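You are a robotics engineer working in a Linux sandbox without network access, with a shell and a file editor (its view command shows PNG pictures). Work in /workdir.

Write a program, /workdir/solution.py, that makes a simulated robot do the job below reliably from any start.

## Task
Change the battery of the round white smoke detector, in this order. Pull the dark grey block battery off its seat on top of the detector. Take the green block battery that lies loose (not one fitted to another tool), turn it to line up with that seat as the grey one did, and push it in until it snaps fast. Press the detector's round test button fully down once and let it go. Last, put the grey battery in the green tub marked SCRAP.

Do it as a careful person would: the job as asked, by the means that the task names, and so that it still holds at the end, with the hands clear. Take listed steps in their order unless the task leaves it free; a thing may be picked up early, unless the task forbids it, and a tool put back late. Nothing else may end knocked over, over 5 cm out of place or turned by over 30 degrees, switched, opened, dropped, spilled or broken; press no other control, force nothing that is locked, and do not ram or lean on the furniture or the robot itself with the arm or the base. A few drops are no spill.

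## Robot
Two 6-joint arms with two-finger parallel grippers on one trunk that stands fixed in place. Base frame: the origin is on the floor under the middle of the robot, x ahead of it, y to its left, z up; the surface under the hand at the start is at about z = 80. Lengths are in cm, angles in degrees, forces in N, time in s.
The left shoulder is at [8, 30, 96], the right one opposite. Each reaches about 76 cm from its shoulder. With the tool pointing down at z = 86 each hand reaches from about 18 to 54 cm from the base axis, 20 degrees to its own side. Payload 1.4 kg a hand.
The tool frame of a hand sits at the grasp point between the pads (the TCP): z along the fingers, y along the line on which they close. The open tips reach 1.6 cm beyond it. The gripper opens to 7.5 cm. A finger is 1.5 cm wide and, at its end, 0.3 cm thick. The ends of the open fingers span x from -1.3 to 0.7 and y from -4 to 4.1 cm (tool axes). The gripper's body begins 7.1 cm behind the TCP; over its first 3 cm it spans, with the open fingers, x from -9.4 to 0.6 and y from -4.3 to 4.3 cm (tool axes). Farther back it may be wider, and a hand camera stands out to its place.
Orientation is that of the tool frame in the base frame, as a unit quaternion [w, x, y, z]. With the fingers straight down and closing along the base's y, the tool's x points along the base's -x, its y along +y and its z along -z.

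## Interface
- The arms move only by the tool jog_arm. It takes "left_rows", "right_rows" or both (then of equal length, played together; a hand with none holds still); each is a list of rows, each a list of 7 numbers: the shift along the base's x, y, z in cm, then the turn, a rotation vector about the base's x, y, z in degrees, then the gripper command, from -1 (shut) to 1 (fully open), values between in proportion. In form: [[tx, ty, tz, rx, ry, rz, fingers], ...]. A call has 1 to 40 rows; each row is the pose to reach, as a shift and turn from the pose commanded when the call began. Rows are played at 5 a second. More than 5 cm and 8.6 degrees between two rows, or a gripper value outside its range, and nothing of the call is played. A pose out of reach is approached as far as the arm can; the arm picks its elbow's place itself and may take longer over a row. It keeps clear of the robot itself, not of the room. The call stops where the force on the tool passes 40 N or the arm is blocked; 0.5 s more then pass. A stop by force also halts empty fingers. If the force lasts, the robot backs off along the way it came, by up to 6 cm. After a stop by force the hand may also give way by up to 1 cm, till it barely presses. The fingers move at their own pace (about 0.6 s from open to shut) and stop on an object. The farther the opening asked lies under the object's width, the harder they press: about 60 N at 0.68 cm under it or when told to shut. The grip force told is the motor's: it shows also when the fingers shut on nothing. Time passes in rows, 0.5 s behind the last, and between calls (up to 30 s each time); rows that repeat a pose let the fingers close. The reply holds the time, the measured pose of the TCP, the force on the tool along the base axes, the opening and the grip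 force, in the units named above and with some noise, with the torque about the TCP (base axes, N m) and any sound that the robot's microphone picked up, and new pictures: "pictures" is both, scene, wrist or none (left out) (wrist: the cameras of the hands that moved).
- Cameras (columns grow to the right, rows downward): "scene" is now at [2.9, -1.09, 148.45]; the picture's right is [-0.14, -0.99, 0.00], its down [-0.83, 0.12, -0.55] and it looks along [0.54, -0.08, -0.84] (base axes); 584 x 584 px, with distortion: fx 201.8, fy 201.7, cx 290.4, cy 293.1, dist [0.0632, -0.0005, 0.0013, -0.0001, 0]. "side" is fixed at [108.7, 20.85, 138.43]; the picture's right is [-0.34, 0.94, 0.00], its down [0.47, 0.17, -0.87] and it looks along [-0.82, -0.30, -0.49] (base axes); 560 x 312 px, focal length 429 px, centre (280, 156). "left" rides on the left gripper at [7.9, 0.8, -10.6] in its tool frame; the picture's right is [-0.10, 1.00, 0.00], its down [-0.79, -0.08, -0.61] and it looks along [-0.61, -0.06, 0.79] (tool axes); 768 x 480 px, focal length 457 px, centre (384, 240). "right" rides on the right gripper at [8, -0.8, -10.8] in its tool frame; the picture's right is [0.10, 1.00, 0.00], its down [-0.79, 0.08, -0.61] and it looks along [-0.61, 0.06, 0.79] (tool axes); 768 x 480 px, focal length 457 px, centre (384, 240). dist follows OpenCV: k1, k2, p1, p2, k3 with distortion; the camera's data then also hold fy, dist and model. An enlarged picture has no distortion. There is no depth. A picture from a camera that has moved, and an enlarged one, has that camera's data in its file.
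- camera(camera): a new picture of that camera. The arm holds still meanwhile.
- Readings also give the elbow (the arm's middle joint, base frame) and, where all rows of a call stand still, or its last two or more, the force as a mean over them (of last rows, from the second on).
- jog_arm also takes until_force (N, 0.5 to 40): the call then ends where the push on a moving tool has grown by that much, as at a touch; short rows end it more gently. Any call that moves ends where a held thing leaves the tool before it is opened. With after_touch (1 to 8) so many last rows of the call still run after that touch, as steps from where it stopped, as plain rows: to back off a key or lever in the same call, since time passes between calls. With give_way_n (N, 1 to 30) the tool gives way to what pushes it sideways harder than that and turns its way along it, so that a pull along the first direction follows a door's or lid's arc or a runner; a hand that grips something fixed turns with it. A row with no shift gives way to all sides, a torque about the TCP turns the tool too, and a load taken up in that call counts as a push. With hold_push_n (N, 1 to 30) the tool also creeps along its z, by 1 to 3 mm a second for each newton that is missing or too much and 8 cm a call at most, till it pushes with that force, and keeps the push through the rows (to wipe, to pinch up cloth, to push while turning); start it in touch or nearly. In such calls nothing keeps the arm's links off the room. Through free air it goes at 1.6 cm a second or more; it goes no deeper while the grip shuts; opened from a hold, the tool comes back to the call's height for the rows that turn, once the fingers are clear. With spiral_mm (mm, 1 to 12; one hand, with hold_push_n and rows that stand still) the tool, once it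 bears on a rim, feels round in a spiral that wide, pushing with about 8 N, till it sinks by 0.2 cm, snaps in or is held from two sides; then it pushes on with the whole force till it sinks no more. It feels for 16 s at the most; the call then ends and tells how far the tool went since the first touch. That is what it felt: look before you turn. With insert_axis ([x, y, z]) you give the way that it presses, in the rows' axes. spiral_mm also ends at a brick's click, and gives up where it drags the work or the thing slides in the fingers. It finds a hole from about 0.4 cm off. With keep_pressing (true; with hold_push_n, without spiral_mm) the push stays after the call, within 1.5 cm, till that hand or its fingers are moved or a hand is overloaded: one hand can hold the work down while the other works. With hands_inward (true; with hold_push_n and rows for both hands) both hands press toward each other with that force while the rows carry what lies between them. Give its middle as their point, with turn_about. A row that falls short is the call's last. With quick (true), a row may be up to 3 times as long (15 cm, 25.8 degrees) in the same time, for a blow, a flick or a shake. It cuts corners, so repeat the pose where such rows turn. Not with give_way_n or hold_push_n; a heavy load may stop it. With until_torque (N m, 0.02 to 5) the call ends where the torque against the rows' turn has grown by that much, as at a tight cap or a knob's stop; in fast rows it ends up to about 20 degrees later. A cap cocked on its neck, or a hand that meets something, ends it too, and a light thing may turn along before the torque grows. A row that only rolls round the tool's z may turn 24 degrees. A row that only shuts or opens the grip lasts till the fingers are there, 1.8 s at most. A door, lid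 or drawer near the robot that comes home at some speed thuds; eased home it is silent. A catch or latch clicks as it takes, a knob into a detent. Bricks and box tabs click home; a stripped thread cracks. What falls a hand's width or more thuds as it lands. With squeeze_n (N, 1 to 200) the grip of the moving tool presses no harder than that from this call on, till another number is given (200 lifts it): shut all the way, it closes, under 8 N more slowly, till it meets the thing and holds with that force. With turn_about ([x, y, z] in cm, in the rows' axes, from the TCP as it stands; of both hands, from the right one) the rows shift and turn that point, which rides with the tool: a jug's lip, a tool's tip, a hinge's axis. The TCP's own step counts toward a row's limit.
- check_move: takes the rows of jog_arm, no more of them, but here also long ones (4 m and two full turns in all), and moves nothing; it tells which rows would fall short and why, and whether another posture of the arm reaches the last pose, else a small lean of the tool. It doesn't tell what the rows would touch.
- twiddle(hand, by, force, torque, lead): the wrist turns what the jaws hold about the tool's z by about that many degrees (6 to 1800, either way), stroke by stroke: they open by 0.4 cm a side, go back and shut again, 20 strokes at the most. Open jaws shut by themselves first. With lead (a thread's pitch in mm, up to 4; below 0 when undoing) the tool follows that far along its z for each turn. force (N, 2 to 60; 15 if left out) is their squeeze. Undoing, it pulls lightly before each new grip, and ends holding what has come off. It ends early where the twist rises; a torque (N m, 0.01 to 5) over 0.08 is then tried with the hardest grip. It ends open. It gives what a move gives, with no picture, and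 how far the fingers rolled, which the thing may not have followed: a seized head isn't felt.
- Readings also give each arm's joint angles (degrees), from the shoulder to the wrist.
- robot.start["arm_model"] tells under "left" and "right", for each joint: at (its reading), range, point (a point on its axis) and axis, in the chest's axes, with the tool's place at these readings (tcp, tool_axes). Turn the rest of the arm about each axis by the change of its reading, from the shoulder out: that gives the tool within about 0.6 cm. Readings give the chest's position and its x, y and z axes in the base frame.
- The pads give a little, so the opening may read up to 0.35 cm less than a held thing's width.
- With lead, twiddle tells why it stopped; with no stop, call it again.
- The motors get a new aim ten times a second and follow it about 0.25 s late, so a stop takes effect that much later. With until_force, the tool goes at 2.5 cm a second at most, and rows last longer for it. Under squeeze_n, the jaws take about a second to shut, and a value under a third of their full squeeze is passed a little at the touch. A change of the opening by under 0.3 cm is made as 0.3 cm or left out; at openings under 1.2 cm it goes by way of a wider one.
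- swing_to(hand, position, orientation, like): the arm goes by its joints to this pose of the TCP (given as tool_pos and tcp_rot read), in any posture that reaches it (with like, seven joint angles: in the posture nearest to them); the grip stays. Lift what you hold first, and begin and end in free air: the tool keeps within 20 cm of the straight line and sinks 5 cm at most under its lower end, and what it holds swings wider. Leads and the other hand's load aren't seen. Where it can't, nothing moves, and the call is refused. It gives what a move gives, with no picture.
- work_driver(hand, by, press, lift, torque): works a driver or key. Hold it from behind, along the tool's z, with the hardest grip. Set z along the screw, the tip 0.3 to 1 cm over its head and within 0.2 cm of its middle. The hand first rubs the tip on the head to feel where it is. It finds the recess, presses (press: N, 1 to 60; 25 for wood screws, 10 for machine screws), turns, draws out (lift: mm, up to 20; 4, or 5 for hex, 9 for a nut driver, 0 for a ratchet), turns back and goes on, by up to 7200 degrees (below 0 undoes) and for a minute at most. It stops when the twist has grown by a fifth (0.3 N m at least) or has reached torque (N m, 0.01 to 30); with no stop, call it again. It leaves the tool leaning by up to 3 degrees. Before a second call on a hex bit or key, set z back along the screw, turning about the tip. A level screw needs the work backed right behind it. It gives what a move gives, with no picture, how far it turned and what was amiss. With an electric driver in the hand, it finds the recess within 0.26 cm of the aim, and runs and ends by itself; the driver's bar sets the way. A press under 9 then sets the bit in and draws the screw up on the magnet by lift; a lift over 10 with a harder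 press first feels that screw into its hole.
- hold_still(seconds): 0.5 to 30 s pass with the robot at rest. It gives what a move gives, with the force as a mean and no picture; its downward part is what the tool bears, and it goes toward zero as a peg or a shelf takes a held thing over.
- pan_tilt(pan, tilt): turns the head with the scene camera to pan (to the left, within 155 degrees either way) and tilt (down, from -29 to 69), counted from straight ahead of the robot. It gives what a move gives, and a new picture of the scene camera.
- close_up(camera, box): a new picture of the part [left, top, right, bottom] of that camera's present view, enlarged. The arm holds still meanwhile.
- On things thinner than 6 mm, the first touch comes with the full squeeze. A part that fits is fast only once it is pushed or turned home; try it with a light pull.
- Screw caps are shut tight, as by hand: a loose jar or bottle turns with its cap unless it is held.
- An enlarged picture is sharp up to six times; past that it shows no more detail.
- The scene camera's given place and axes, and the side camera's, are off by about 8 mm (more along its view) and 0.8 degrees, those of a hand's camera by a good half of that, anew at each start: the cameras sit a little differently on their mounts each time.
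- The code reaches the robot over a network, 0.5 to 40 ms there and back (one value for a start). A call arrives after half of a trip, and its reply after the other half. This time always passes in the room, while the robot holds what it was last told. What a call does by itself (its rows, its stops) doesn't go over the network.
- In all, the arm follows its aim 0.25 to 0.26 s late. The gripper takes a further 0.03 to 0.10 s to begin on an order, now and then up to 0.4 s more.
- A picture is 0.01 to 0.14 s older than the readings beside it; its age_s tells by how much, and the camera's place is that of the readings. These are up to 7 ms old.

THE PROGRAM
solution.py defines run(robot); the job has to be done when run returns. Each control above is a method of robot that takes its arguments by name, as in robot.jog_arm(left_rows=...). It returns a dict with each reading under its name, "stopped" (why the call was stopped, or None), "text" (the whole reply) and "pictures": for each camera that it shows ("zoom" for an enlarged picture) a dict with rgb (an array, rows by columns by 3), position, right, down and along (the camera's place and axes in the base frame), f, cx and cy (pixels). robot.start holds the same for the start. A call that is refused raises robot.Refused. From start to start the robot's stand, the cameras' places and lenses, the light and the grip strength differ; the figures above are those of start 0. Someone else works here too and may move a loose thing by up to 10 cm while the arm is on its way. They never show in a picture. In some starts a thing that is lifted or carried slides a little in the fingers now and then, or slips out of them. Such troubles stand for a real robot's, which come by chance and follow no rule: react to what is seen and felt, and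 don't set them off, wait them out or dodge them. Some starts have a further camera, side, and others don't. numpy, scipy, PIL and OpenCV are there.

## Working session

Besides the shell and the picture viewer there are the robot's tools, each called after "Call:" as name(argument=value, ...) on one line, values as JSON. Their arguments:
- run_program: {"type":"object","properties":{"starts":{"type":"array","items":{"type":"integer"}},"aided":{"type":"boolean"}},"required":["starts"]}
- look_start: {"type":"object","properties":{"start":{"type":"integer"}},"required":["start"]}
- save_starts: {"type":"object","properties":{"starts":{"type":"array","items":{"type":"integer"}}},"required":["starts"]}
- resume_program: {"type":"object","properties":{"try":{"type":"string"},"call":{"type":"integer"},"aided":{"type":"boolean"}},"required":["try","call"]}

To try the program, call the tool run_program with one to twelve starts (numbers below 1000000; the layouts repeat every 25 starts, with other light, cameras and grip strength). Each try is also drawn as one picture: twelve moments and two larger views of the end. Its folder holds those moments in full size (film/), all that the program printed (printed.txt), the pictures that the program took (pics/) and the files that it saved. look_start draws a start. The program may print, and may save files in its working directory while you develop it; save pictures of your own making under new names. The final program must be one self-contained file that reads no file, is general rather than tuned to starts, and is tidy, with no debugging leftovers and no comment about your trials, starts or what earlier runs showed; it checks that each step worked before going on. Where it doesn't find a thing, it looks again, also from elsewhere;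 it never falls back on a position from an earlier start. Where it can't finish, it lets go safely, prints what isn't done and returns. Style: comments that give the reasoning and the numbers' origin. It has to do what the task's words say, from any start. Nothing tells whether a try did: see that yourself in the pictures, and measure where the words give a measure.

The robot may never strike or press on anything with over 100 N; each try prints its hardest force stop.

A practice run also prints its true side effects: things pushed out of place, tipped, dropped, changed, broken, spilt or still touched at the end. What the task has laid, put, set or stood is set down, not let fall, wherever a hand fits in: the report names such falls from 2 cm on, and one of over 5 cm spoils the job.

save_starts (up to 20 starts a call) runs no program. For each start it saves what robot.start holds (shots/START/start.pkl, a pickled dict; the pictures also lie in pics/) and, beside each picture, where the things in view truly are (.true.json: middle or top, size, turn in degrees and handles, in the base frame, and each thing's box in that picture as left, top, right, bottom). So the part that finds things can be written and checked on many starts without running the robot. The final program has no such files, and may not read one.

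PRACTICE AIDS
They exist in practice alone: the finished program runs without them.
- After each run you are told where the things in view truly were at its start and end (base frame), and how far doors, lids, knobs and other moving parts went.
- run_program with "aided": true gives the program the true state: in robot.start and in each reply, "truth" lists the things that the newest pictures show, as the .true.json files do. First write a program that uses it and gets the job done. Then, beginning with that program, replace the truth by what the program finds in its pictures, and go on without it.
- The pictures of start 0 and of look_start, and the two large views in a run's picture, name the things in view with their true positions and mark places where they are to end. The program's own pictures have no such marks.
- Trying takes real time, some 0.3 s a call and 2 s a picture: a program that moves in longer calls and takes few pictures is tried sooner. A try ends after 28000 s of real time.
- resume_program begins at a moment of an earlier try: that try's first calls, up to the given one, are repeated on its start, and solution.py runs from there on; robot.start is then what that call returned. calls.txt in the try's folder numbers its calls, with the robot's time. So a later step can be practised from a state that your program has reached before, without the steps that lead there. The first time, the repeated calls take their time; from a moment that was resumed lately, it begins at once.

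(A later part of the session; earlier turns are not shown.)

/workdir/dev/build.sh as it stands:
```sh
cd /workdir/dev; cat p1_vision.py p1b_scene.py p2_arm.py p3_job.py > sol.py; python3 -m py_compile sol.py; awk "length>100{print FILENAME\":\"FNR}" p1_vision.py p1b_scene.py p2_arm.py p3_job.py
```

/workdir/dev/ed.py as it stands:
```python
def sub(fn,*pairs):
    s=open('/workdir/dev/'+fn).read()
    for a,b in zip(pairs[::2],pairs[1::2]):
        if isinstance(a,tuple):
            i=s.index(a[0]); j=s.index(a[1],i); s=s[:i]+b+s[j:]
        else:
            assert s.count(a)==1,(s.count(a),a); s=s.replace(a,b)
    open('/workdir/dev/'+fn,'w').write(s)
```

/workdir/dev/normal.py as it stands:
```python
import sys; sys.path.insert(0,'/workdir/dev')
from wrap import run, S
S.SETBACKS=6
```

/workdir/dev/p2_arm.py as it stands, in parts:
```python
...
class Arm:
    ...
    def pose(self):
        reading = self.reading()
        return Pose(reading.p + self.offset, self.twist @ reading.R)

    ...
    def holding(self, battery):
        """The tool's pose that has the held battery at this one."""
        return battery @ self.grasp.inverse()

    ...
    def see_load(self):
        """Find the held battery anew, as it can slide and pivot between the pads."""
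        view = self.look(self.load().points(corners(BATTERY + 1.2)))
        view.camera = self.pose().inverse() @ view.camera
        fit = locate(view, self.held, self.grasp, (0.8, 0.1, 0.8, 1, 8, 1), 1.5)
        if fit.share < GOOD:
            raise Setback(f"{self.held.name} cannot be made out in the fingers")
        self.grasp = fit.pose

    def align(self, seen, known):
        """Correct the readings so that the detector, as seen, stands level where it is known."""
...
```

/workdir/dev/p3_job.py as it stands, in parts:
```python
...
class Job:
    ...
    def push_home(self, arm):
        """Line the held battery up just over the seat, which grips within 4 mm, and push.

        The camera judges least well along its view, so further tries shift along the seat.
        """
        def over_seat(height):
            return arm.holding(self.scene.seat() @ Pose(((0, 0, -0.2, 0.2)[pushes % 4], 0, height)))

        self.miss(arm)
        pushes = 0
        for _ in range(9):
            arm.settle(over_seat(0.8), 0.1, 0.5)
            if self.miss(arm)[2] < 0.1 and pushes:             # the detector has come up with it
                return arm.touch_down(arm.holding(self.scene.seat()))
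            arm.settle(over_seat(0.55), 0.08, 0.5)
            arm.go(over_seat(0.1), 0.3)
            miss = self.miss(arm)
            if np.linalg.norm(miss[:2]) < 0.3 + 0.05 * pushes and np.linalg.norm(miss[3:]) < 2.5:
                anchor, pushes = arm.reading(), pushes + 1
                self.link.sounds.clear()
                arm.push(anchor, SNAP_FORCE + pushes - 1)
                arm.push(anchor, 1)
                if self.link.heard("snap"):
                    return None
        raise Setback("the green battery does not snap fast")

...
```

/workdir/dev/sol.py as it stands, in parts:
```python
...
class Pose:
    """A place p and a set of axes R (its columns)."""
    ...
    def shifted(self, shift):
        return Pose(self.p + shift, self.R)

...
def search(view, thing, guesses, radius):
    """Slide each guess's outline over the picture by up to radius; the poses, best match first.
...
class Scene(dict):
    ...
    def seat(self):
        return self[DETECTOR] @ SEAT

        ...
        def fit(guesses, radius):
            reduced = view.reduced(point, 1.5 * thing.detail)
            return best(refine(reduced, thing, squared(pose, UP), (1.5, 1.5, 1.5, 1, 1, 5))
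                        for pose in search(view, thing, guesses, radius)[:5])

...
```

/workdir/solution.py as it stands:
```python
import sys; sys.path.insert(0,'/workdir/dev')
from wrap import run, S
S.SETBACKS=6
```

```bash
cd /workdir; cat > dev/t18.py <<'E'
import glob,re,numpy as np,sys
rows=[]
for run in sys.argv[1:]:
  for d in sorted(glob.glob(f'/workdir/runs/{run}_*')):
    try: L=open(d+'/log.txt').read().split('\n')
    except OSError: continue
    last=None;snap=False;k=0
    for l in L:
        m=re.search(r'MISS \[(.*?)\] true \[(.*?)\] yaw (\S+) tilt (\S+)',l)
        if m: last=[float(x) for x in m[1].split()]+[float(x) for x in m[2].split()]; snap=False
        if 'heard: snap' in l: snap=True
        m=re.search(r'push l \[(2\d)\.0\].*err \[(.*?)\]',l)
        if m and last: rows.append(last+[snap,k]+[float(x) for x in m[2].split()]); k+=1
R=np.array(rows,float); np.set_printoptions(precision=2,suppress=True,linewidth=200)
print(len(R),'pushes; first-push success',R[R[:,10]==0,9].mean())
print('true - measured x,y',(R[:,6:8]-R[:,:2]).mean(0),(R[:,6:8]-R[:,:2]).std(0)); print('measured',R[R[:,10]==0,:6].mean(0),R[R[:,10]==0,:6].std(0))
for name,c in(('meas x',0),('true x',6),('meas y',1),('true y',7)):
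    print(name,[(round(a,2),int(R[s,9].sum()),int(s.sum())) for a in np.arange(-.4,.41,.1) for s in [np.abs(R[:,c]-a)<.05] if s.any()])
print(R[R[:,9]==0][:,[0,1,2,3,4,5,6,7,10,11,12]])
E
python3 dev/t18.py 022 023 034 041 043 059 060 | sed 's/np.float64//g'
```

```text
75 pushes; first-push success 0.6862745098039216
true - measured x,y [-0.13  0.01] [0.05 0.05]
measured [ 0.06 -0.01  0.14 -0.08  0.06 -0.34] [0.11 0.07 0.11 0.18 0.23 0.44]
meas x [((-0.3), 0, 4), ((-0.2), 0, 4), ((-0.1), 0, 9), ((-0.0), 5, 10), ((0.1), 31, 33), ((0.2), 15, 15)]
true x [((-0.4), 0, 1), ((-0.3), 0, 5), ((-0.2), 2, 12), ((-0.1), 13, 16), ((-0.0), 33, 35), ((0.1), 3, 3)]
meas y [((-0.2), 2, 4), ((-0.1), 3, 4), ((-0.0), 45, 59), ((0.1), 1, 6), ((0.2), 0, 2)]
true y [((-0.2), 2, 4), ((-0.1), 8, 8), ((-0.0), 32, 43), ((0.1), 9, 18), ((0.2), 0, 1), ((0.3), 0, 1)]
[[ 0.1   0.03  0.19 -0.12  0.22 -0.56  0.    0.1   0.   -0.41 -0.06]
 [-0.18 -0.02 -0.04 -0.19  0.16 -0.37 -0.4   0.    0.   -0.22  0.11]
 [-0.08  0.03  0.08  0.22  0.07  0.19 -0.3   0.1   1.   -0.33  0.02]
 [-0.35  0.17 -0.04  0.16  0.29  0.19 -0.5   0.2   2.   -0.24  0.11]
 [-0.18 -0.07 -0.08 -0.1   0.43  0.02 -0.3   0.    0.   -0.24  0.04]
 [-0.05  0.02  0.17 -0.27  0.05 -0.08 -0.23  0.    0.   -0.32  0.03]
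 [ 0.08 -0.    0.14  0.09  0.16 -0.29 -0.03  0.    0.   -0.48 -0.12]
 [-0.09  0.1   0.1   0.28  0.38  0.04 -0.2   0.1   0.   -0.21  0.01]
 [-0.05 -0.22  0.24 -0.19  0.1  -0.21 -0.13 -0.2   0.   -0.68  0.26]
 [-0.06 -0.21  0.16 -0.5  -0.3  -0.03 -0.2  -0.2   0.   -0.27  0.26]
 [-0.08  0.06  0.19  0.18  0.18  0.1  -0.23  0.1   0.   -0.59  0.19]
 [-0.03  0.06  0.02 -0.09 -0.05  0.2  -0.23  0.1   0.   -0.52  0.15]
 [-0.05 -0.04  0.09 -0.06  0.18  0.04 -0.23  0.    1.   -0.48  0.08]
 [-0.32 -0.02 -0.02  0.01 -0.11 -0.06 -0.53  0.    2.   -0.53  0.03]
 [-0.09 -0.03  0.12 -0.2   0.38 -0.15 -0.2   0.    0.   -0.55  0.16]
 [-0.2   0.01 -0.07  0.18  0.62  0.2  -0.33  0.1   0.   -0.41 -0.02]
 [-0.09 -0.01  0.08 -0.09  0.04  0.21 -0.2   0.1   1.   -0.45  0.17]
 [-0.31  0.04  0.    0.15  0.    0.16 -0.5   0.1   2.   -0.41  0.04]
 [-0.08  0.04  0.22  0.36  0.01  0.13 -0.2   0.1   0.   -0.52  0.18]
 [-0.11  0.    0.08  0.19  0.14  0.13 -0.13  0.    0.   -0.35  0.15]
 [-0.22  0.08  0.    0.08  0.39 -0.06 -0.33  0.    1.   -0.39  0.15]
 [-0.28  0.06 -0.06  0.11  0.23  0.14 -0.3   0.    2.   -0.46  0.22]
 [-0.08 -0.01  0.2   0.21  0.19  0.06 -0.23  0.    0.   -0.54  0.14]
 [-0.01  0.23  0.13  0.03  0.06  0.29 -0.1   0.3   0.   -0.47  0.2 ]]
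```

```bash
cd /workdir/dev; cat > /tmp/e.py <<'E'
from ed import sub
sub('p2_arm.py','''        self.grasp = fit.pose

''','''        # By calibration against the detector, this fit lies 1 % too far along the line of sight.
        self.grasp = fit.pose.shifted(0.01 * (view.camera.p - fit.pose.p))

''')
sub('p3_job.py','''        The camera judges least well along its view, so further tries shift along the seat.
        """
        def over_seat(height):
            return arm.holding(self.scene.seat() @ Pose(((0, 0, -0.2, 0.2)[pushes % 4], 0, height)))
''','''        The camera judges least well along its view, so further tries shift that way; first
        ahead, as a push draws the hand back a little.
        """
        def over_seat(height):
            ahead = (0, 0.15, 0, -0.15)[pushes % 4]
            return arm.holding(self.scene.seat().shifted((ahead, 0, height)))
''')
E
PYTHONPATH=. python3 /tmp/e.py; sh build.sh; cd ..; cp dev/normal.py solution.py
```

```text
(no output)
```

Call:
run_program(starts=[82,83,84,85,86,87,88,89,90,91,92,93], aided=true)

```text
start 82: the program ran to its end; ended at 163 s after 122 calls; force stops 0; side effects: none; picture: runs/061_start82/film.png
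truly, at the start (base frame, cm): smoke detector middle [50.0, 5.0, 81.5], turned 0.0 degrees; smoke detector test button middle [50.0, 2.8, 83.4], slid to -0.0 (shut 0.0, open 0.4); grey block battery middle [50.0, 7.0, 83.9], turned 0.0 degrees; green offcut tub middle [52.0, -23.0, 83.5], turned -90.0 degrees; pipe offcut middle [49.2, -26.0, 81.1], turned -81.0 degrees; pipe offcut middle [52.2, -25.9, 81.1], turned -63.0 degrees; pipe offcut middle [49.2, -19.0, 81.1], turned -90.0 degrees; green block battery middle [50.0, 18.0, 80.8], turned 0.0 degrees; pipe offcut middle [52.2, -18.9, 81.1], turned -72.0 degrees; pipe offcut middle [55.2, -18.9, 81.1], turned -54.0 degrees; fixing batten middle [68.0, 32.0, 82.2], turned -90.0 degrees; skirting sample middle [67.5, -21.0, 85.9], turned -90.0 degrees; oak moulding middle [67.0, -44.0, 84.0], turned -90.0 degrees; proud nail middle [68.0, 7.0, 87.3], slid to 0.0 (shut 0.0, open 1.6); stud offcut middle [68.0, 7.0, 83.1], turned -90.0 degrees; claw hammer middle [80.8, 26.3, 81.6], turned -90.0 degrees
truly, at the end (base frame, cm): smoke detector middle [50.1, 5.2, 81.5], turned 0.0 degrees; smoke detector test button middle [50.1, 3.0, 83.4], slid to -0.0 (shut 0.0, open 0.4); grey block battery middle [55.5, -23.5, 81.2], turned 0.0 degrees; green offcut tub middle [52.0, -23.0, 83.5], turned -90.0 degrees; pipe offcut middle [49.2, -26.0, 81.2], turned -81.0 degrees; pipe offcut middle [52.2, -25.9, 81.2], turned -63.0 degrees; pipe offcut middle [49.2, -19.0, 81.1], turned -90.0 degrees; pipe offcut middle [52.2, -18.9, 81.2], turned -72.0 degrees; pipe offcut middle [55.1, -18.7, 81.1], turned -53.0 degrees; oak moulding middle [67.0, -44.0, 84.0], turned -90.0 degrees; green block battery middle [50.1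, 7.2, 83.9], turned 1.0 degrees; fixing batten middle [68.0, 32.0, 82.2], turned -90.0 degrees; sunk screw head middle [68.0, 22.0, 84.4], turned to -0.0 degrees (shut 0.0, open 360.0); skirting sample middle [67.5, -21.0, 85.9], turned -90.0 degrees
truly, parts that move: smoke detector test button slides from 0 (shut) to 4 (open) mm: -0 at the start, -0 to 4 on the way, -0 at the end; proud nail slides from 0 (shut) to 16 (open) mm: 0 at the start, 0 to 0 on the way, 0 at the end; fluted dowel slides from 0 (shut) to 25 (open) mm: 0 at the start, 0 to 0 on the way, 0 at the end; left screw head turns from 0 (shut) to 360 (open) degrees: -0 at the start, -0 to -0 on the way, -0 at the end; middle screw head turns from 0 (shut) to 360 (open) degrees: -0 at the start, -0 to -0 on the way, -0 at the end; sunk screw head turns from 0 (shut) to 360 (open) degrees: -0 at the start, -0 to -0 on the way, -0 at the end; middle screw slides from 0 (shut) to 22 (open) mm: -0 at the start, -0 to -0 on the way, -0 at the end; left screw slides from 0 (shut) to 22 (open) mm: -0 at the start, -0 to -0 on the way, -0 at the end
done: pull off the grey battery
done: snap in the green battery
done: press the test button
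done: put the grey battery in the tub

start 83: the program ran to its end; ended at 161 s after 122 calls; force stops 0; side effects: none; picture: runs/061_start83/film.png
truly, at the start (base frame, cm): smoke detector middle [50.0, 10.0, 81.5], turned 0.0 degrees; smoke detector test button middle [50.0, 7.8, 83.4], slid to -0.0 (shut 0.0, open 0.4); grey block battery middle [50.0, 12.0, 83.9], turned 0.0 degrees; green offcut tub middle [52.0, -18.0, 83.5], turned -90.0 degrees; green block battery middle [50.0, 23.0, 80.8], turned 0.0 degrees; pipe offcut middle [49.2, -21.0, 81.1], turned -81.0 degrees; pipe offcut middle [52.2, -20.9, 81.1], turned -63.0 degrees; pipe offcut middle [49.2, -14.0, 81.1], turned -90.0 degrees; pipe offcut middle [52.2, -13.9, 81.1], turned -72.0 degrees; pipe offcut middle [55.2, -13.9, 81.1], turned -54.0 degrees; oak moulding middle [67.0, -39.0, 84.0], turned -90.0 degrees; middle screw head middle [68.0, 37.0, 86.6], turned to -0.0 degrees (shut 0.0, open 360.0); fixing batten middle [68.0, 37.0, 82.2], turned -90.0 degrees; skirting sample middle [67.5, -16.0, 85.9], turned -90.0 degrees; proud nail middle [68.0, 12.0, 87.3], slid to 0.0 (shut 0.0, open 1.6); stud offcut middle [68.0, 12.0, 83.1], turned -90.0 degrees
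truly, at the end (base frame, cm): smoke detector middle [50.1, 10.0, 81.5], turned 1.0 degrees; smoke detector test button middle [50.1, 7.8, 83.4], slid to -0.0 (shut 0.0, open 0.4); grey block battery middle [55.1, -18.3, 81.2], turned -1.0 degrees; green offcut tub middle [52.0, -18.0, 83.5], turned -90.0 degrees; pipe offcut middle [49.2, -21.0, 81.2], turned -81.0 degrees; pipe offcut middle [52.2, -20.9, 81.1], turned -63.0 degrees; pipe offcut middle [49.2, -14.0, 81.2], turned -90.0 degrees; pipe offcut middle [52.2, -13.9, 81.1], turned -72.0 degrees; middle screw head middle [68.0, 37.0, 86.6], turned to -0.0 degrees (shut 0.0, open 360.0); pipe offcut middle [55.1, -13.5, 81.1], turned -52.0 degrees; oak moulding middle [67.0, -39.0, 84.0], turned -90.0 degrees; green block battery middle [50.1, 12.0, 83.9], turned 0.0 degrees; fixing batten middle [68.0, 37.0, 82.2], turned -90.0 degrees; sunk screw head middle [68.0, 27.0, 84.4], turned to -0.0 degrees (shut 0.0, open 360.0); skirting sample middle [67.5, -16.0, 85.9], turned -90.0 degrees; glue gun trigger middle [74.1, -55.4, 88.5], slid to -0.0 (shut 0.0, open 1.2)
truly, parts that move: smoke detector test button slides from 0 (shut) to 4 (open) mm: -0 at the start, -0 to 4 on the way, -0 at the end; middle screw head turns from 0 (shut) to 360 (open) degrees: -0 at the start, -0 to -0 on the way, -0 at the end; proud nail slides from 0 (shut) to 16 (open) mm: 0 at the start, 0 to 0 on the way, 0 at the end; glue gun switch turns from -8 (shut) to 8 (open) degrees: -8 at the start, -8 to -8 on the way, -8 at the end; left screw head turns from 0 (shut) to 360 (open) degrees: -0 at the start, -0 to -0 on the way, -0 at the end; sunk screw head turns from 0 (shut) to 360 (open) degrees: -0 at the start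, -0 to -0 on the way, -0 at the end; middle screw slides from 0 (shut) to 22 (open) mm: -0 at the start, -0 to -0 on the way, -0 at the end; left screw slides from 0 (shut) to 22 (open) mm: -0 at the start, -0 to -0 on the way, -0 at the end
done: pull off the grey battery
done: snap in the green battery
done: press the test button
done: put the grey battery in the tub

start 84: the program ran to its end; ended at 168 s after 125 calls; force stops 0; side effects: none; picture: runs/061_start84/film.png
truly, at the start (base frame, cm): smoke detector middle [50.0, 0.0, 81.5], turned 0.0 degrees; smoke detector test button middle [50.0, -2.2, 83.4], slid to -0.0 (shut 0.0, open 0.4); grey block battery middle [50.0, 2.0, 83.9], turned 0.0 degrees; green offcut tub middle [52.0, -28.0, 83.5], turned -90.0 degrees; pipe offcut middle [49.2, -31.0, 81.1], turned -81.0 degrees; pipe offcut middle [49.2, -24.0, 81.1], turned -90.0 degrees; pipe offcut middle [52.2, -30.9, 81.1], turned -63.0 degrees; pipe offcut middle [52.2, -23.9, 81.1], turned -72.0 degrees; pipe offcut middle [55.2, -23.9, 81.1], turned -54.0 degrees; green block battery middle [50.0, 13.0, 80.8], turned 0.0 degrees; fixing batten middle [68.0, 27.0, 82.2], turned -90.0 degrees; skirting sample middle [67.5, -26.0, 85.9], turned -90.0 degrees; oak moulding middle [67.0, -49.0, 84.0], turned -90.0 degrees; proud nail middle [68.0, 2.0, 87.3], slid to 0.0 (shut 0.0, open 1.6); stud offcut middle [68.0, 2.0, 83.1], turned -90.0 degrees; dowel joint block middle [81.0, -30.0, 82.0], turned -90.0 degrees
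truly, at the end (base frame, cm): smoke detector middle [50.0, 0.0, 81.5], turned 1.0 degrees; smoke detector test button middle [50.0, -2.2, 83.4], slid to -0.0 (shut 0.0, open 0.4); grey block battery middle [55.1, -28.4, 81.2], turned 0.0 degrees; green offcut tub middle [52.0, -28.0, 83.5], turned -90.0 degrees; pipe offcut middle [49.2, -31.0, 81.2], turned -81.0 degrees; pipe offcut middle [52.2, -30.9, 81.2], turned -63.0 degrees; pipe offcut middle [49.2, -24.0, 81.1], turned -90.0 degrees; pipe offcut middle [52.2, -23.9, 81.2], turned -72.0 degrees; pipe offcut middle [54.8, -23.8, 81.1], turned -52.0 degrees; oak moulding middle [67.0, -49.0, 84.0], turned -90.0 degrees; skirting sample middle [67.5, -26.0, 85.9], turned -90.0 degrees; fixing batten middle [68.0, 27.0, 82.2], turned -90.0 degrees
truly, parts that move: smoke detector test button slides from 0 (shut) to 4 (open) mm: -0 at the start, -0 to 4 on the way, -0 at the end; proud nail slides from 0 (shut) to 16 (open) mm: 0 at the start, 0 to 0 on the way, 0 at the end; left screw head turns from 0 (shut) to 360 (open) degrees: -0 at the start, -0 to -0 on the way, -0 at the end; middle screw head turns from 0 (shut) to 360 (open) degrees: -0 at the start, -0 to -0 on the way, -0 at the end; sunk screw head turns from 0 (shut) to 360 (open) degrees: -0 at the start, -0 to -0 on the way, -0 at the end; middle screw slides from 0 (shut) to 22 (open) mm: -0 at the start, -0 to -0 on the way, -0 at the end; left screw slides from 0 (shut) to 22 (open) mm: -0 at the start, -0 to -0 on the way, -0 at the end
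done: pull off the grey battery
done: snap in the green battery
done: press the test button
done: put the grey battery in the tub

start 85: the program ran to its end; ended at 153 s after 121 calls; force stops 0; side effects: none; picture: runs/061_start85/film.png
truly, at the start (base frame, cm): smoke detector middle [45.0, 5.0, 81.5], turned 0.0 degrees; smoke detector test button middle [45.0, 2.8, 83.4], slid to -0.0 (shut 0.0, open 0.4); grey block battery middle [45.0, 7.0, 83.9], turned 0.0 degrees; green offcut tub middle [47.0, -23.0, 83.5], turned -90.0 degrees; green block battery middle [45.0, 18.0, 80.8], turned 0.0 degrees; pipe offcut middle [44.2, -26.0, 81.1], turned -81.0 degrees; pipe offcut middle [47.2, -25.9, 81.1], turned -63.0 degrees; pipe offcut middle [44.2, -19.0, 81.1], turned -90.0 degrees; pipe offcut middle [47.2, -18.9, 81.1], turned -72.0 degrees; pipe offcut middle [50.2, -18.9, 81.1], turned -54.0 degrees; fixing batten middle [63.0, 32.0, 82.2], turned -90.0 degrees; stud offcut middle [63.0, 7.0, 83.1], turned -90.0 degrees; skirting sample middle [62.5, -21.0, 85.9], turned -90.0 degrees; oak moulding middle [62.0, -44.0, 84.0], turned -90.0 degrees; claw hammer middle [75.8, 26.3, 81.6], turned -90.0 degrees; drill driver chuck middle [78.7, 41.0, 100.7], turned to -0.0 degrees (shut 0.0, open 360.0)
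truly, at the end (base frame, cm): smoke detector middle [45.0, 5.0, 81.5], turned 0.0 degrees; smoke detector test button middle [45.0, 2.8, 83.4], slid to -0.0 (shut 0.0, open 0.4); grey block battery middle [50.6, -23.5, 81.2], turned 1.0 degrees; green offcut tub middle [47.1, -23.0, 83.5], turned -90.0 degrees; pipe offcut middle [44.2, -26.0, 81.2], turned -81.0 degrees; pipe offcut middle [47.2, -25.9, 81.2], turned -63.0 degrees; pipe offcut middle [44.2, -19.0, 81.2], turned -90.0 degrees; pipe offcut middle [47.2, -19.0, 81.2], turned -72.0 degrees; pipe offcut middle [50.1, -18.5, 81.1], turned -53.0 degrees; oak moulding middle [62.0, -44.0, 84.0], turned -90.0 degrees; fixing batten middle [63.0, 32.0, 82.2], turned -90.0 degrees; sunk screw head middle [63.0, 22.0, 84.4], turned to -0.0 degrees (shut 0.0, open 360.0); green block battery middle [45.0, 7.0, 83.9], turned 0.0 degrees; skirting sample middle [62.5, -21.0, 85.9], turned -90.0 degrees; glue gun trigger middle [69.1, -60.4, 88.5], slid to -0.0 (shut 0.0, open 1.2); glue gun switch middle [70.0, -62.0, 94.9], turned to -8.0 degrees (shut -8.0, open 8.0)
truly, parts that move: smoke detector test button slides from 0 (shut) to 4 (open) mm: -0 at the start, -0 to 4 on the way, -0 at the end; drill driver chuck turns from 0 (shut) to 360 (open) degrees: -0 at the start, -0 to -0 on the way, -0 at the end; glue gun trigger slides from 0 (shut) to 12 (open) mm: -0 at the start, -0 to -0 on the way, -0 at the end; glue gun switch turns from -8 (shut) to 8 (open) degrees: -8 at the start, -8 to -8 on the way, -8 at the end; left screw head turns from 0 (shut) to 360 (open) degrees: -0 at the start, -0 to -0 on the way, -0 at the end; middle screw head turns from 0 (shut) to 360 (open) degrees: -0 at the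 start, -0 to -0 on the way, -0 at the end; sunk screw head turns from 0 (shut) to 360 (open) degrees: -0 at the start, -0 to -0 on the way, -0 at the end; middle screw slides from 0 (shut) to 22 (open) mm: -0 at the start, -0 to -0 on the way, -0 at the end
done: pull off the grey battery
done: snap in the green battery
done: press the test button
done: put the grey battery in the tub

start 86: the program ran to its end; ended at 155 s after 118 calls; force stops 0; side effects: none; picture: runs/061_start86/film.png
truly, at the start (base frame, cm): smoke detector middle [50.0, 5.0, 81.5], turned 0.0 degrees; smoke detector test button middle [50.0, 2.8, 83.4], slid to -0.0 (shut 0.0, open 0.4); grey block battery middle [50.0, 7.0, 83.9], turned 0.0 degrees; green offcut tub middle [52.0, -23.0, 83.5], turned -90.0 degrees; pipe offcut middle [49.2, -26.0, 81.1], turned -81.0 degrees; pipe offcut middle [52.2, -25.9, 81.1], turned -63.0 degrees; pipe offcut middle [49.2, -19.0, 81.1], turned -90.0 degrees; green block battery middle [50.0, 18.0, 80.8], turned 0.0 degrees; pipe offcut middle [52.2, -18.9, 81.1], turned -72.0 degrees; pipe offcut middle [55.2, -18.9, 81.1], turned -54.0 degrees; fixing batten middle [68.0, 32.0, 82.2], turned -90.0 degrees; skirting sample middle [67.5, -21.0, 85.9], turned -90.0 degrees; oak moulding middle [67.0, -44.0, 84.0], turned -90.0 degrees; stud offcut middle [68.0, 7.0, 83.1], turned -90.0 degrees; claw hammer middle [80.8, 26.3, 81.6], turned -90.0 degrees; fluted dowel middle [81.0, -25.0, 85.2], slid to 0.0 (shut 0.0, open 2.5)
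truly, at the end (base frame, cm): smoke detector middle [50.0, 5.2, 81.5], turned 0.0 degrees; smoke detector test button middle [50.0, 3.0, 83.4], slid to -0.0 (shut 0.0, open 0.4); grey block battery middle [55.2, -23.2, 81.2], turned -1.0 degrees; green offcut tub middle [52.0, -23.0, 83.5], turned -90.0 degrees; pipe offcut middle [49.2, -26.0, 81.1], turned -81.0 degrees; pipe offcut middle [52.2, -25.9, 81.1], turned -63.0 degrees; pipe offcut middle [49.2, -19.0, 81.1], turned -90.0 degrees; pipe offcut middle [52.2, -18.9, 81.1], turned -72.0 degrees; pipe offcut middle [55.6, -18.0, 81.2], turned -52.0 degrees; fixing batten middle [68.0, 32.0, 82.2], turned -90.0 degrees; oak moulding middle [67.0, -44.0, 84.0], turned -90.0 degrees; green block battery middle [50.1, 7.2, 83.9], turned -1.0 degrees; sunk screw head middle [68.0, 22.0, 84.4], turned to -0.0 degrees (shut 0.0, open 360.0); skirting sample middle [67.5, -21.0, 85.9], turned -90.0 degrees
truly, parts that move: smoke detector test button slides from 0 (shut) to 4 (open) mm: -0 at the start, -0 to 4 on the way, -0 at the end; fluted dowel slides from 0 (shut) to 25 (open) mm: 0 at the start, 0 to 0 on the way, 0 at the end; left screw head turns from 0 (shut) to 360 (open) degrees: -0 at the start, -0 to -0 on the way, -0 at the end; middle screw head turns from 0 (shut) to 360 (open) degrees: -0 at the start, -0 to -0 on the way, -0 at the end; sunk screw head turns from 0 (shut) to 360 (open) degrees: -0 at the start, -0 to -0 on the way, -0 at the end; middle screw slides from 0 (shut) to 22 (open) mm: -0 at the start, -0 to -0 on the way, -0 at the end; proud nail slides from 0 (shut) to 16 (open) mm: 0 at the start, 0 to 0 on the way, 0 at the end; left screw slides from 0 (shut) to 22 (open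) mm: -0 at the start, -0 to -0 on the way, -0 at the end
done: pull off the grey battery
done: snap in the green battery
done: press the test button
done: put the grey battery in the tub

start 87: the program ran to its end; ended at 167 s after 126 calls; force stops 0; side effects: none; picture: runs/061_start87/film.png
truly, at the start (base frame, cm): smoke detector middle [50.0, 10.0, 81.5], turned 0.0 degrees; smoke detector test button middle [50.0, 7.8, 83.4], slid to -0.0 (shut 0.0, open 0.4); grey block battery middle [50.0, 12.0, 83.9], turned 0.0 degrees; green offcut tub middle [52.0, -18.0, 83.5], turned -90.0 degrees; pipe offcut middle [49.2, -21.0, 81.1], turned -81.0 degrees; green block battery middle [50.0, 23.0, 80.8], turned 0.0 degrees; pipe offcut middle [52.2, -20.9, 81.1], turned -63.0 degrees; pipe offcut middle [49.2, -14.0, 81.1], turned -90.0 degrees; pipe offcut middle [52.2, -13.9, 81.1], turned -72.0 degrees; pipe offcut middle [55.2, -13.9, 81.1], turned -54.0 degrees; oak moulding middle [67.0, -39.0, 84.0], turned -90.0 degrees; fixing batten middle [68.0, 37.0, 82.2], turned -90.0 degrees; skirting sample middle [67.5, -16.0, 85.9], turned -90.0 degrees; stud offcut middle [68.0, 12.0, 83.1], turned -90.0 degrees; claw hammer middle [80.8, 31.3, 81.6], turned -90.0 degrees; fluted dowel middle [81.0, -20.0, 85.2], slid to 0.0 (shut 0.0, open 2.5)
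truly, at the end (base frame, cm): smoke detector middle [50.2, 10.0, 81.5], turned -1.0 degrees; smoke detector test button middle [50.2, 7.8, 83.4], slid to -0.0 (shut 0.0, open 0.4); grey block battery middle [55.0, -18.2, 81.2], turned -1.0 degrees; green offcut tub middle [52.0, -18.0, 83.5], turned -90.0 degrees; pipe offcut middle [49.2, -20.9, 81.2], turned -81.0 degrees; pipe offcut middle [52.2, -20.9, 81.1], turned -63.0 degrees; pipe offcut middle [49.2, -14.0, 81.2], turned -90.0 degrees; green block battery middle [50.2, 12.0, 83.9], turned -1.0 degrees; pipe offcut middle [52.2, -13.9, 81.2], turned -72.0 degrees; oak moulding middle [67.0, -39.0, 84.0], turned -90.0 degrees; fixing batten middle [68.0, 37.0, 82.2], turned -90.0 degrees; pipe offcut middle [55.5, -13.3, 81.2], turned -51.0 degrees; sunk screw head middle [68.0, 27.0, 84.4], turned to -0.0 degrees (shut 0.0, open 360.0)
truly, parts that move: smoke detector test button slides from 0 (shut) to 4 (open) mm: -0 at the start, -0 to 4 on the way, -0 at the end; fluted dowel slides from 0 (shut) to 25 (open) mm: 0 at the start, 0 to 0 on the way, 0 at the end; glue gun trigger slides from 0 (shut) to 12 (open) mm: -0 at the start, -0 to -0 on the way, -0 at the end; middle screw head turns from 0 (shut) to 360 (open) degrees: -0 at the start, -0 to -0 on the way, -0 at the end; left screw head turns from 0 (shut) to 360 (open) degrees: -0 at the start, -0 to -0 on the way, -0 at the end; sunk screw head turns from 0 (shut) to 360 (open) degrees: -0 at the start, -0 to -0 on the way, -0 at the end; middle screw slides from 0 (shut) to 22 (open) mm: -0 at the start, -0 to -0 on the way, -0 at the end; proud nail slides from 0 (shut) to 16 (open) mm: 0 at the start, 0 to 0 on the way, 0 at the end
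done: pull off the grey battery
done: snap in the green battery
done: press the test button
done: put the grey battery in the tub

start 88: the program ran to its end; ended at 172 s after 124 calls; force stops 0; side effects: none; picture: runs/061_start88/film.png
truly, at the start (base frame, cm): smoke detector middle [50.0, 0.0, 81.5], turned 0.0 degrees; smoke detector test button middle [50.0, -2.2, 83.4], slid to -0.0 (shut 0.0, open 0.4); grey block battery middle [50.0, 2.0, 83.9], turned 0.0 degrees; green offcut tub middle [52.0, -28.0, 83.5], turned -90.0 degrees; pipe offcut middle [49.2, -31.0, 81.1], turned -81.0 degrees; pipe offcut middle [49.2, -24.0, 81.1], turned -90.0 degrees; pipe offcut middle [52.2, -30.9, 81.1], turned -63.0 degrees; pipe offcut middle [52.2, -23.9, 81.1], turned -72.0 degrees; pipe offcut middle [55.2, -23.9, 81.1], turned -54.0 degrees; green block battery middle [50.0, 13.0, 80.8], turned 0.0 degrees; fixing batten middle [68.0, 27.0, 82.2], turned -90.0 degrees; skirting sample middle [67.5, -26.0, 85.9], turned -90.0 degrees; oak moulding middle [67.0, -49.0, 84.0], turned -90.0 degrees; stud offcut middle [68.0, 2.0, 83.1], turned -90.0 degrees; fluted dowel middle [81.0, -30.0, 85.2], slid to 0.0 (shut 0.0, open 2.5); claw hammer middle [80.8, 21.3, 81.6], turned -90.0 degrees
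truly, at the end (base frame, cm): smoke detector middle [50.2, 0.0, 81.5], turned -1.0 degrees; smoke detector test button middle [50.1, -2.2, 83.4], slid to -0.0 (shut 0.0, open 0.4); grey block battery middle [55.3, -28.1, 81.2], turned -1.0 degrees; green offcut tub middle [52.0, -28.0, 83.5], turned -90.0 degrees; pipe offcut middle [49.2, -31.0, 81.2], turned -81.0 degrees; pipe offcut middle [52.2, -30.9, 81.2], turned -63.0 degrees; pipe offcut middle [49.2, -24.0, 81.2], turned -90.0 degrees; pipe offcut middle [52.2, -23.9, 81.2], turned -72.0 degrees; pipe offcut middle [56.1, -22.6, 81.2], turned -52.0 degrees; oak moulding middle [67.0, -49.0, 84.0], turned -90.0 degrees; fixing batten middle [68.0, 27.0, 82.2], turned -90.0 degrees; skirting sample middle [67.5, -26.0, 85.9], turned -90.0 degrees
truly, parts that move: smoke detector test button slides from 0 (shut) to 4 (open) mm: -0 at the start, -0 to 4 on the way, -0 at the end; fluted dowel slides from 0 (shut) to 25 (open) mm: 0 at the start, 0 to 0 on the way, 0 at the end; left screw head turns from 0 (shut) to 360 (open) degrees: -0 at the start, -0 to -0 on the way, -0 at the end; middle screw head turns from 0 (shut) to 360 (open) degrees: -0 at the start, -0 to -0 on the way, -0 at the end; sunk screw head turns from 0 (shut) to 360 (open) degrees: -0 at the start, -0 to -0 on the way, -0 at the end; middle screw slides from 0 (shut) to 22 (open) mm: -0 at the start, -0 to -0 on the way, -0 at the end; proud nail slides from 0 (shut) to 16 (open) mm: 0 at the start, 0 to 0 on the way, 0 at the end; left screw slides from 0 (shut) to 22 (open) mm: -0 at the start, -0 to -0 on the way, -0 at the end
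done: pull off the grey battery
done: snap in the green battery
done: press the test button
done: put the grey battery in the tub

start 89: the program ran to its end; ended at 152 s after 121 calls; force stops 0; side effects: none; picture: runs/061_start89/film.png
truly, at the start (base frame, cm): smoke detector middle [45.0, 5.0, 81.5], turned 0.0 degrees; smoke detector test button middle [45.0, 2.8, 83.4], slid to -0.0 (shut 0.0, open 0.4); grey block battery middle [45.0, 7.0, 83.9], turned 0.0 degrees; green offcut tub middle [47.0, -23.0, 83.5], turned -90.0 degrees; green block battery middle [45.0, 18.0, 80.8], turned 0.0 degrees; pipe offcut middle [44.2, -26.0, 81.1], turned -81.0 degrees; pipe offcut middle [47.2, -25.9, 81.1], turned -63.0 degrees; pipe offcut middle [44.2, -19.0, 81.1], turned -90.0 degrees; pipe offcut middle [47.2, -18.9, 81.1], turned -72.0 degrees; middle screw head middle [63.0, 32.0, 86.6], turned to -0.0 degrees (shut 0.0, open 360.0); pipe offcut middle [50.2, -18.9, 81.1], turned -54.0 degrees; fixing batten middle [63.0, 32.0, 82.2], turned -90.0 degrees; sunk screw head middle [63.0, 22.0, 84.4], turned to -0.0 degrees (shut 0.0, open 360.0); proud nail middle [63.0, 7.0, 87.3], slid to 0.0 (shut 0.0, open 1.6); stud offcut middle [63.0, 7.0, 83.1], turned -90.0 degrees; skirting sample middle [62.5, -21.0, 85.9], turned -90.0 degrees
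truly, at the end (base frame, cm): smoke detector middle [45.1, 5.0, 81.5], turned 0.0 degrees; smoke detector test button middle [45.1, 2.8, 83.4], slid to -0.0 (shut 0.0, open 0.4); grey block battery middle [50.3, -23.4, 81.2], turned 0.0 degrees; green offcut tub middle [47.0, -23.0, 83.5], turned -90.0 degrees; pipe offcut middle [44.2, -26.0, 81.1], turned -81.0 degrees; pipe offcut middle [47.2, -25.9, 81.1], turned -63.0 degrees; pipe offcut middle [44.2, -19.0, 81.1], turned -90.0 degrees; middle screw head middle [63.0, 32.0, 86.6], turned to -0.0 degrees (shut 0.0, open 360.0); pipe offcut middle [47.2, -18.9, 81.1], turned -72.0 degrees; oak moulding middle [62.0, -44.0, 84.0], turned -90.0 degrees; pipe offcut middle [50.1, -18.7, 81.1], turned -53.0 degrees; fixing batten middle [63.0, 32.0, 82.2], turned -90.0 degrees; sunk screw head middle [63.0, 22.0, 84.4], turned to -0.0 degrees (shut 0.0, open 360.0); green block battery middle [45.1, 7.0, 83.9], turned -1.0 degrees; glue gun trigger middle [69.1, -60.4, 88.5], slid to -0.0 (shut 0.0, open 1.2); glue gun switch middle [70.0, -62.0, 94.9], turned to -8.0 degrees (shut -8.0, open 8.0)
truly, parts that move: smoke detector test button slides from 0 (shut) to 4 (open) mm: -0 at the start, -0 to 4 on the way, -0 at the end; middle screw head turns from 0 (shut) to 360 (open) degrees: -0 at the start, -0 to -0 on the way, -0 at the end; sunk screw head turns from 0 (shut) to 360 (open) degrees: -0 at the start, -0 to -0 on the way, -0 at the end; proud nail slides from 0 (shut) to 16 (open) mm: 0 at the start, 0 to 0 on the way, 0 at the end; glue gun trigger slides from 0 (shut) to 12 (open) mm: -0 at the start, -0 to -0 on the way, -0 at the end; left screw head turns from 0 (shut) to 360 (open) degrees: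 -0 at the start, -0 to -0 on the way, -0 at the end; middle screw slides from 0 (shut) to 22 (open) mm: -0 at the start, -0 to -0 on the way, -0 at the end; left screw slides from 0 (shut) to 22 (open) mm: -0 at the start, -0 to -0 on the way, -0 at the end
done: pull off the grey battery
done: snap in the green battery
done: press the test button
done: put the grey battery in the tub

start 90: the program ran to its end; ended at 169 s after 127 calls; force stops 0; side effects: none; picture: runs/061_start90/film.png
truly, at the start (base frame, cm): smoke detector middle [50.0, 5.0, 81.5], turned 0.0 degrees; smoke detector test button middle [50.0, 2.8, 83.4], slid to -0.0 (shut 0.0, open 0.4); grey block battery middle [50.0, 7.0, 83.9], turned 0.0 degrees; green offcut tub middle [52.0, -23.0, 83.5], turned -90.0 degrees; pipe offcut middle [49.2, -26.0, 81.1], turned -81.0 degrees; pipe offcut middle [52.2, -25.9, 81.1], turned -63.0 degrees; pipe offcut middle [49.2, -19.0, 81.1], turned -90.0 degrees; green block battery middle [50.0, 18.0, 80.8], turned 0.0 degrees; pipe offcut middle [52.2, -18.9, 81.1], turned -72.0 degrees; pipe offcut middle [55.2, -18.9, 81.1], turned -54.0 degrees; fixing batten middle [68.0, 32.0, 82.2], turned -90.0 degrees; skirting sample middle [67.5, -21.0, 85.9], turned -90.0 degrees; oak moulding middle [67.0, -44.0, 84.0], turned -90.0 degrees; stud offcut middle [68.0, 7.0, 83.1], turned -90.0 degrees; claw hammer middle [80.8, 26.3, 81.6], turned -90.0 degrees; fluted dowel middle [81.0, -25.0, 85.2], slid to 0.0 (shut 0.0, open 2.5)
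truly, at the end (base frame, cm): smoke detector middle [50.1, 4.9, 81.5], turned -1.0 degrees; smoke detector test button middle [50.1, 2.7, 83.4], slid to -0.0 (shut 0.0, open 0.4); grey block battery middle [55.1, -23.1, 81.2], turned 0.0 degrees; green offcut tub middle [52.0, -23.0, 83.5], turned -90.0 degrees; pipe offcut middle [49.2, -26.0, 81.2], turned -81.0 degrees; pipe offcut middle [52.2, -25.9, 81.2], turned -63.0 degrees; pipe offcut middle [49.2, -19.0, 81.2], turned -90.0 degrees; pipe offcut middle [52.2, -19.0, 81.2], turned -72.0 degrees; pipe offcut middle [56.2, -17.4, 81.2], turned -50.0 degrees; oak moulding middle [67.0, -44.0, 84.0], turned -90.0 degrees; fixing batten middle [68.0, 32.0, 82.2], turned -90.0 degrees; green block battery middle [50.2, 6.9, 83.9], turned 0.0 degrees; skirting sample middle [67.5, -21.0, 85.9], turned -90.0 degrees; sunk screw head middle [68.0, 22.0, 84.4], turned to -0.0 degrees (shut 0.0, open 360.0)
truly, parts that move: smoke detector test button slides from 0 (shut) to 4 (open) mm: -0 at the start, -0 to 4 on the way, -0 at the end; fluted dowel slides from 0 (shut) to 25 (open) mm: 0 at the start, 0 to 0 on the way, 0 at the end; left screw head turns from 0 (shut) to 360 (open) degrees: -0 at the start, -0 to -0 on the way, -0 at the end; middle screw head turns from 0 (shut) to 360 (open) degrees: -0 at the start, -0 to -0 on the way, -0 at the end; sunk screw head turns from 0 (shut) to 360 (open) degrees: -0 at the start, -0 to -0 on the way, -0 at the end; middle screw slides from 0 (shut) to 22 (open) mm: -0 at the start, -0 to -0 on the way, -0 at the end; proud nail slides from 0 (shut) to 16 (open) mm: 0 at the start, 0 to 0 on the way, 0 at the end; left screw slides from 0 (shut) to 22 (open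) mm: -0 at the start, -0 to -0 on the way, -0 at the end
done: pull off the grey battery
done: snap in the green battery
done: press the test button
done: put the grey battery in the tub

start 91: the program ran to its end; ended at 162 s after 123 calls; force stops 0; side effects: none; picture: runs/061_start91/film.png
truly, at the start (base frame, cm): smoke detector middle [50.0, 10.0, 81.5], turned 0.0 degrees; smoke detector test button middle [50.0, 7.8, 83.4], slid to -0.0 (shut 0.0, open 0.4); grey block battery middle [50.0, 12.0, 83.9], turned 0.0 degrees; green offcut tub middle [52.0, -18.0, 83.5], turned -90.0 degrees; green block battery middle [50.0, 23.0, 80.8], turned 0.0 degrees; pipe offcut middle [49.2, -21.0, 81.1], turned -81.0 degrees; pipe offcut middle [52.2, -20.9, 81.1], turned -63.0 degrees; pipe offcut middle [49.2, -14.0, 81.1], turned -90.0 degrees; pipe offcut middle [52.2, -13.9, 81.1], turned -72.0 degrees; pipe offcut middle [55.2, -13.9, 81.1], turned -54.0 degrees; fixing batten middle [68.0, 37.0, 82.2], turned -90.0 degrees; oak moulding middle [67.0, -39.0, 84.0], turned -90.0 degrees; skirting sample middle [67.5, -16.0, 85.9], turned -90.0 degrees; stud offcut middle [68.0, 12.0, 83.1], turned -90.0 degrees; claw hammer middle [80.8, 31.3, 81.6], turned -90.0 degrees; glue gun trigger middle [74.1, -55.4, 88.5], slid to -0.0 (shut 0.0, open 1.2)
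truly, at the end (base frame, cm): smoke detector middle [50.1, 10.1, 81.5], turned -1.0 degrees; smoke detector test button middle [50.1, 7.9, 83.4], slid to -0.0 (shut 0.0, open 0.4); grey block battery middle [55.1, -18.6, 81.2], turned 0.0 degrees; green offcut tub middle [52.0, -18.0, 83.5], turned -90.0 degrees; pipe offcut middle [49.2, -21.0, 81.1], turned -81.0 degrees; pipe offcut middle [52.2, -20.9, 81.1], turned -63.0 degrees; green block battery middle [50.1, 12.1, 83.9], turned -1.0 degrees; pipe offcut middle [49.2, -14.0, 81.1], turned -90.0 degrees; oak moulding middle [67.0, -39.0, 84.0], turned -90.0 degrees; pipe offcut middle [52.2, -13.9, 81.1], turned -72.0 degrees; fixing batten middle [68.0, 37.0, 82.2], turned -90.0 degrees; sunk screw head middle [68.0, 27.0, 84.4], turned to -0.0 degrees (shut 0.0, open 360.0); pipe offcut middle [55.2, -13.9, 81.1], turned -54.0 degrees; glue gun trigger middle [74.1, -55.4, 88.5], slid to -0.0 (shut 0.0, open 1.2); glue gun switch middle [75.0, -57.0, 94.9], turned to -8.0 degrees (shut -8.0, open 8.0)
truly, parts that move: smoke detector test button slides from 0 (shut) to 4 (open) mm: -0 at the start, -0 to 4 on the way, -0 at the end; glue gun trigger slides from 0 (shut) to 12 (open) mm: -0 at the start, -0 to -0 on the way, -0 at the end; glue gun switch turns from -8 (shut) to 8 (open) degrees: -8 at the start, -8 to -8 on the way, -8 at the end; middle screw head turns from 0 (shut) to 360 (open) degrees: -0 at the start, -0 to -0 on the way, -0 at the end; left screw head turns from 0 (shut) to 360 (open) degrees: -0 at the start, -0 to -0 on the way, -0 at the end; sunk screw head turns from 0 (shut) to 360 (open) degrees: -0 at the start, -0 to -0 on the way, -0 at the end; middle screw slides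 from 0 (shut) to 22 (open) mm: -0 at the start, -0 to -0 on the way, -0 at the end; proud nail slides from 0 (shut) to 16 (open) mm: 0 at the start, 0 to 0 on the way, 0 at the end
done: pull off the grey battery
done: snap in the green battery
done: press the test button
done: put the grey battery in the tub

start 92: the program ran to its end; ended at 170 s after 119 calls; force stops 0; side effects: none; picture: runs/061_start92/film.png
truly, at the start (base frame, cm): smoke detector middle [50.0, 0.0, 81.5], turned 0.0 degrees; smoke detector test button middle [50.0, -2.2, 83.4], slid to -0.0 (shut 0.0, open 0.4); grey block battery middle [50.0, 2.0, 83.9], turned 0.0 degrees; green offcut tub middle [52.0, -28.0, 83.5], turned -90.0 degrees; pipe offcut middle [49.2, -31.0, 81.1], turned -81.0 degrees; pipe offcut middle [49.2, -24.0, 81.1], turned -90.0 degrees; pipe offcut middle [52.2, -30.9, 81.1], turned -63.0 degrees; pipe offcut middle [52.2, -23.9, 81.1], turned -72.0 degrees; pipe offcut middle [55.2, -23.9, 81.1], turned -54.0 degrees; green block battery middle [50.0, 13.0, 80.8], turned 0.0 degrees; fixing batten middle [68.0, 27.0, 82.2], turned -90.0 degrees; skirting sample middle [67.5, -26.0, 85.9], turned -90.0 degrees; oak moulding middle [67.0, -49.0, 84.0], turned -90.0 degrees; stud offcut middle [68.0, 2.0, 83.1], turned -90.0 degrees; dowel joint block middle [81.0, -30.0, 82.0], turned -90.0 degrees; claw hammer middle [80.8, 21.3, 81.6], turned -90.0 degrees
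truly, at the end (base frame, cm): smoke detector middle [50.1, -0.1, 81.5], turned 0.0 degrees; smoke detector test button middle [50.1, -2.3, 83.4], slid to -0.0 (shut 0.0, open 0.4); grey block battery middle [55.2, -28.3, 81.2], turned 2.0 degrees; green offcut tub middle [52.0, -28.0, 83.5], turned -90.0 degrees; pipe offcut middle [49.2, -31.0, 81.1], turned -81.0 degrees; pipe offcut middle [52.2, -30.9, 81.1], turned -63.0 degrees; pipe offcut middle [49.2, -24.0, 81.1], turned -90.0 degrees; pipe offcut middle [52.2, -23.9, 81.1], turned -72.0 degrees; pipe offcut middle [55.2, -23.9, 81.1], turned -54.0 degrees; oak moulding middle [67.0, -49.0, 84.0], turned -90.0 degrees; skirting sample middle [67.5, -26.0, 85.9], turned -90.0 degrees; fixing batten middle [68.0, 27.0, 82.2], turned -90.0 degrees
truly, parts that move: smoke detector test button slides from 0 (shut) to 4 (open) mm: -0 at the start, -0 to 4 on the way, -0 at the end; fluted dowel slides from 0 (shut) to 25 (open) mm: 0 at the start, 0 to 0 on the way, 0 at the end; left screw head turns from 0 (shut) to 360 (open) degrees: -0 at the start, -0 to -0 on the way, -0 at the end; middle screw head turns from 0 (shut) to 360 (open) degrees: -0 at the start, -0 to -0 on the way, -0 at the end; sunk screw head turns from 0 (shut) to 360 (open) degrees: -0 at the start, -0 to -0 on the way, -0 at the end; middle screw slides from 0 (shut) to 22 (open) mm: -0 at the start, -0 to -0 on the way, -0 at the end; proud nail slides from 0 (shut) to 16 (open) mm: 0 at the start, 0 to 0 on the way, 0 at the end; left screw slides from 0 (shut) to 22 (open) mm: -0 at the start, -0 to -0 on the way, -0 at the end
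done: pull off the grey battery
done: snap in the green battery
done: press the test button
done: put the grey battery in the tub

start 93: the program ran to its end; ended at 153 s after 120 calls; force stops 0; side effects: none; picture: runs/061_start93/film.png
truly, at the start (base frame, cm): smoke detector middle [45.0, 5.0, 81.5], turned 0.0 degrees; smoke detector test button middle [45.0, 2.8, 83.4], slid to -0.0 (shut 0.0, open 0.4); grey block battery middle [45.0, 7.0, 83.9], turned 0.0 degrees; green offcut tub middle [47.0, -23.0, 83.5], turned -90.0 degrees; green block battery middle [45.0, 18.0, 80.8], turned 0.0 degrees; pipe offcut middle [44.2, -26.0, 81.1], turned -81.0 degrees; pipe offcut middle [47.2, -25.9, 81.1], turned -63.0 degrees; pipe offcut middle [44.2, -19.0, 81.1], turned -90.0 degrees; pipe offcut middle [47.2, -18.9, 81.1], turned -72.0 degrees; pipe offcut middle [50.2, -18.9, 81.1], turned -54.0 degrees; fixing batten middle [63.0, 32.0, 82.2], turned -90.0 degrees; stud offcut middle [63.0, 7.0, 83.1], turned -90.0 degrees; skirting sample middle [62.5, -21.0, 85.9], turned -90.0 degrees; oak moulding middle [62.0, -44.0, 84.0], turned -90.0 degrees; claw hammer middle [75.8, 26.3, 81.6], turned -90.0 degrees; drill driver chuck middle [78.7, 41.0, 100.7], turned to -0.0 degrees (shut 0.0, open 360.0)
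truly, at the end (base frame, cm): smoke detector middle [44.9, 5.2, 81.5], turned 0.0 degrees; smoke detector test button middle [44.9, 3.0, 83.4], slid to -0.0 (shut 0.0, open 0.4); grey block battery middle [50.1, -23.3, 81.2], turned 0.0 degrees; green offcut tub middle [47.0, -23.0, 83.5], turned -90.0 degrees; pipe offcut middle [44.2, -26.0, 81.2], turned -81.0 degrees; pipe offcut middle [47.2, -25.9, 81.2], turned -63.0 degrees; pipe offcut middle [44.2, -19.0, 81.2], turned -90.0 degrees; pipe offcut middle [47.2, -18.9, 81.2], turned -72.0 degrees; pipe offcut middle [50.1, -18.6, 81.1], turned -53.0 degrees; oak moulding middle [62.0, -44.0, 84.0], turned -90.0 degrees; fixing batten middle [63.0, 32.0, 82.2], turned -90.0 degrees; skirting sample middle [62.5, -21.0, 85.9], turned -90.0 degrees; sunk screw head middle [63.0, 22.0, 84.4], turned to -0.0 degrees (shut 0.0, open 360.0); green block battery middle [44.9, 7.2, 83.9], turned -2.0 degrees
truly, parts that move: smoke detector test button slides from 0 (shut) to 4 (open) mm: -0 at the start, -0 to 4 on the way, -0 at the end; drill driver chuck turns from 0 (shut) to 360 (open) degrees: -0 at the start, -0 to -0 on the way, -0 at the end; glue gun switch turns from -8 (shut) to 8 (open) degrees: -8 at the start, -8 to -8 on the way, -8 at the end; left screw head turns from 0 (shut) to 360 (open) degrees: -0 at the start, -0 to -0 on the way, -0 at the end; middle screw head turns from 0 (shut) to 360 (open) degrees: -0 at the start, -0 to -0 on the way, -0 at the end; sunk screw head turns from 0 (shut) to 360 (open) degrees: -0 at the start, -0 to -0 on the way, -0 at the end; left screw slides from 0 (shut) to 22 (open) mm: -0 at the start, -0 to -0 on the way, -0 at the end; middle screw slides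 from 0 (shut) to 22 (open) mm: -0 at the start, -0 to -0 on the way, -0 at the end
done: pull off the grey battery
done: snap in the green battery
done: press the test button
done: put the grey battery in the tub
```

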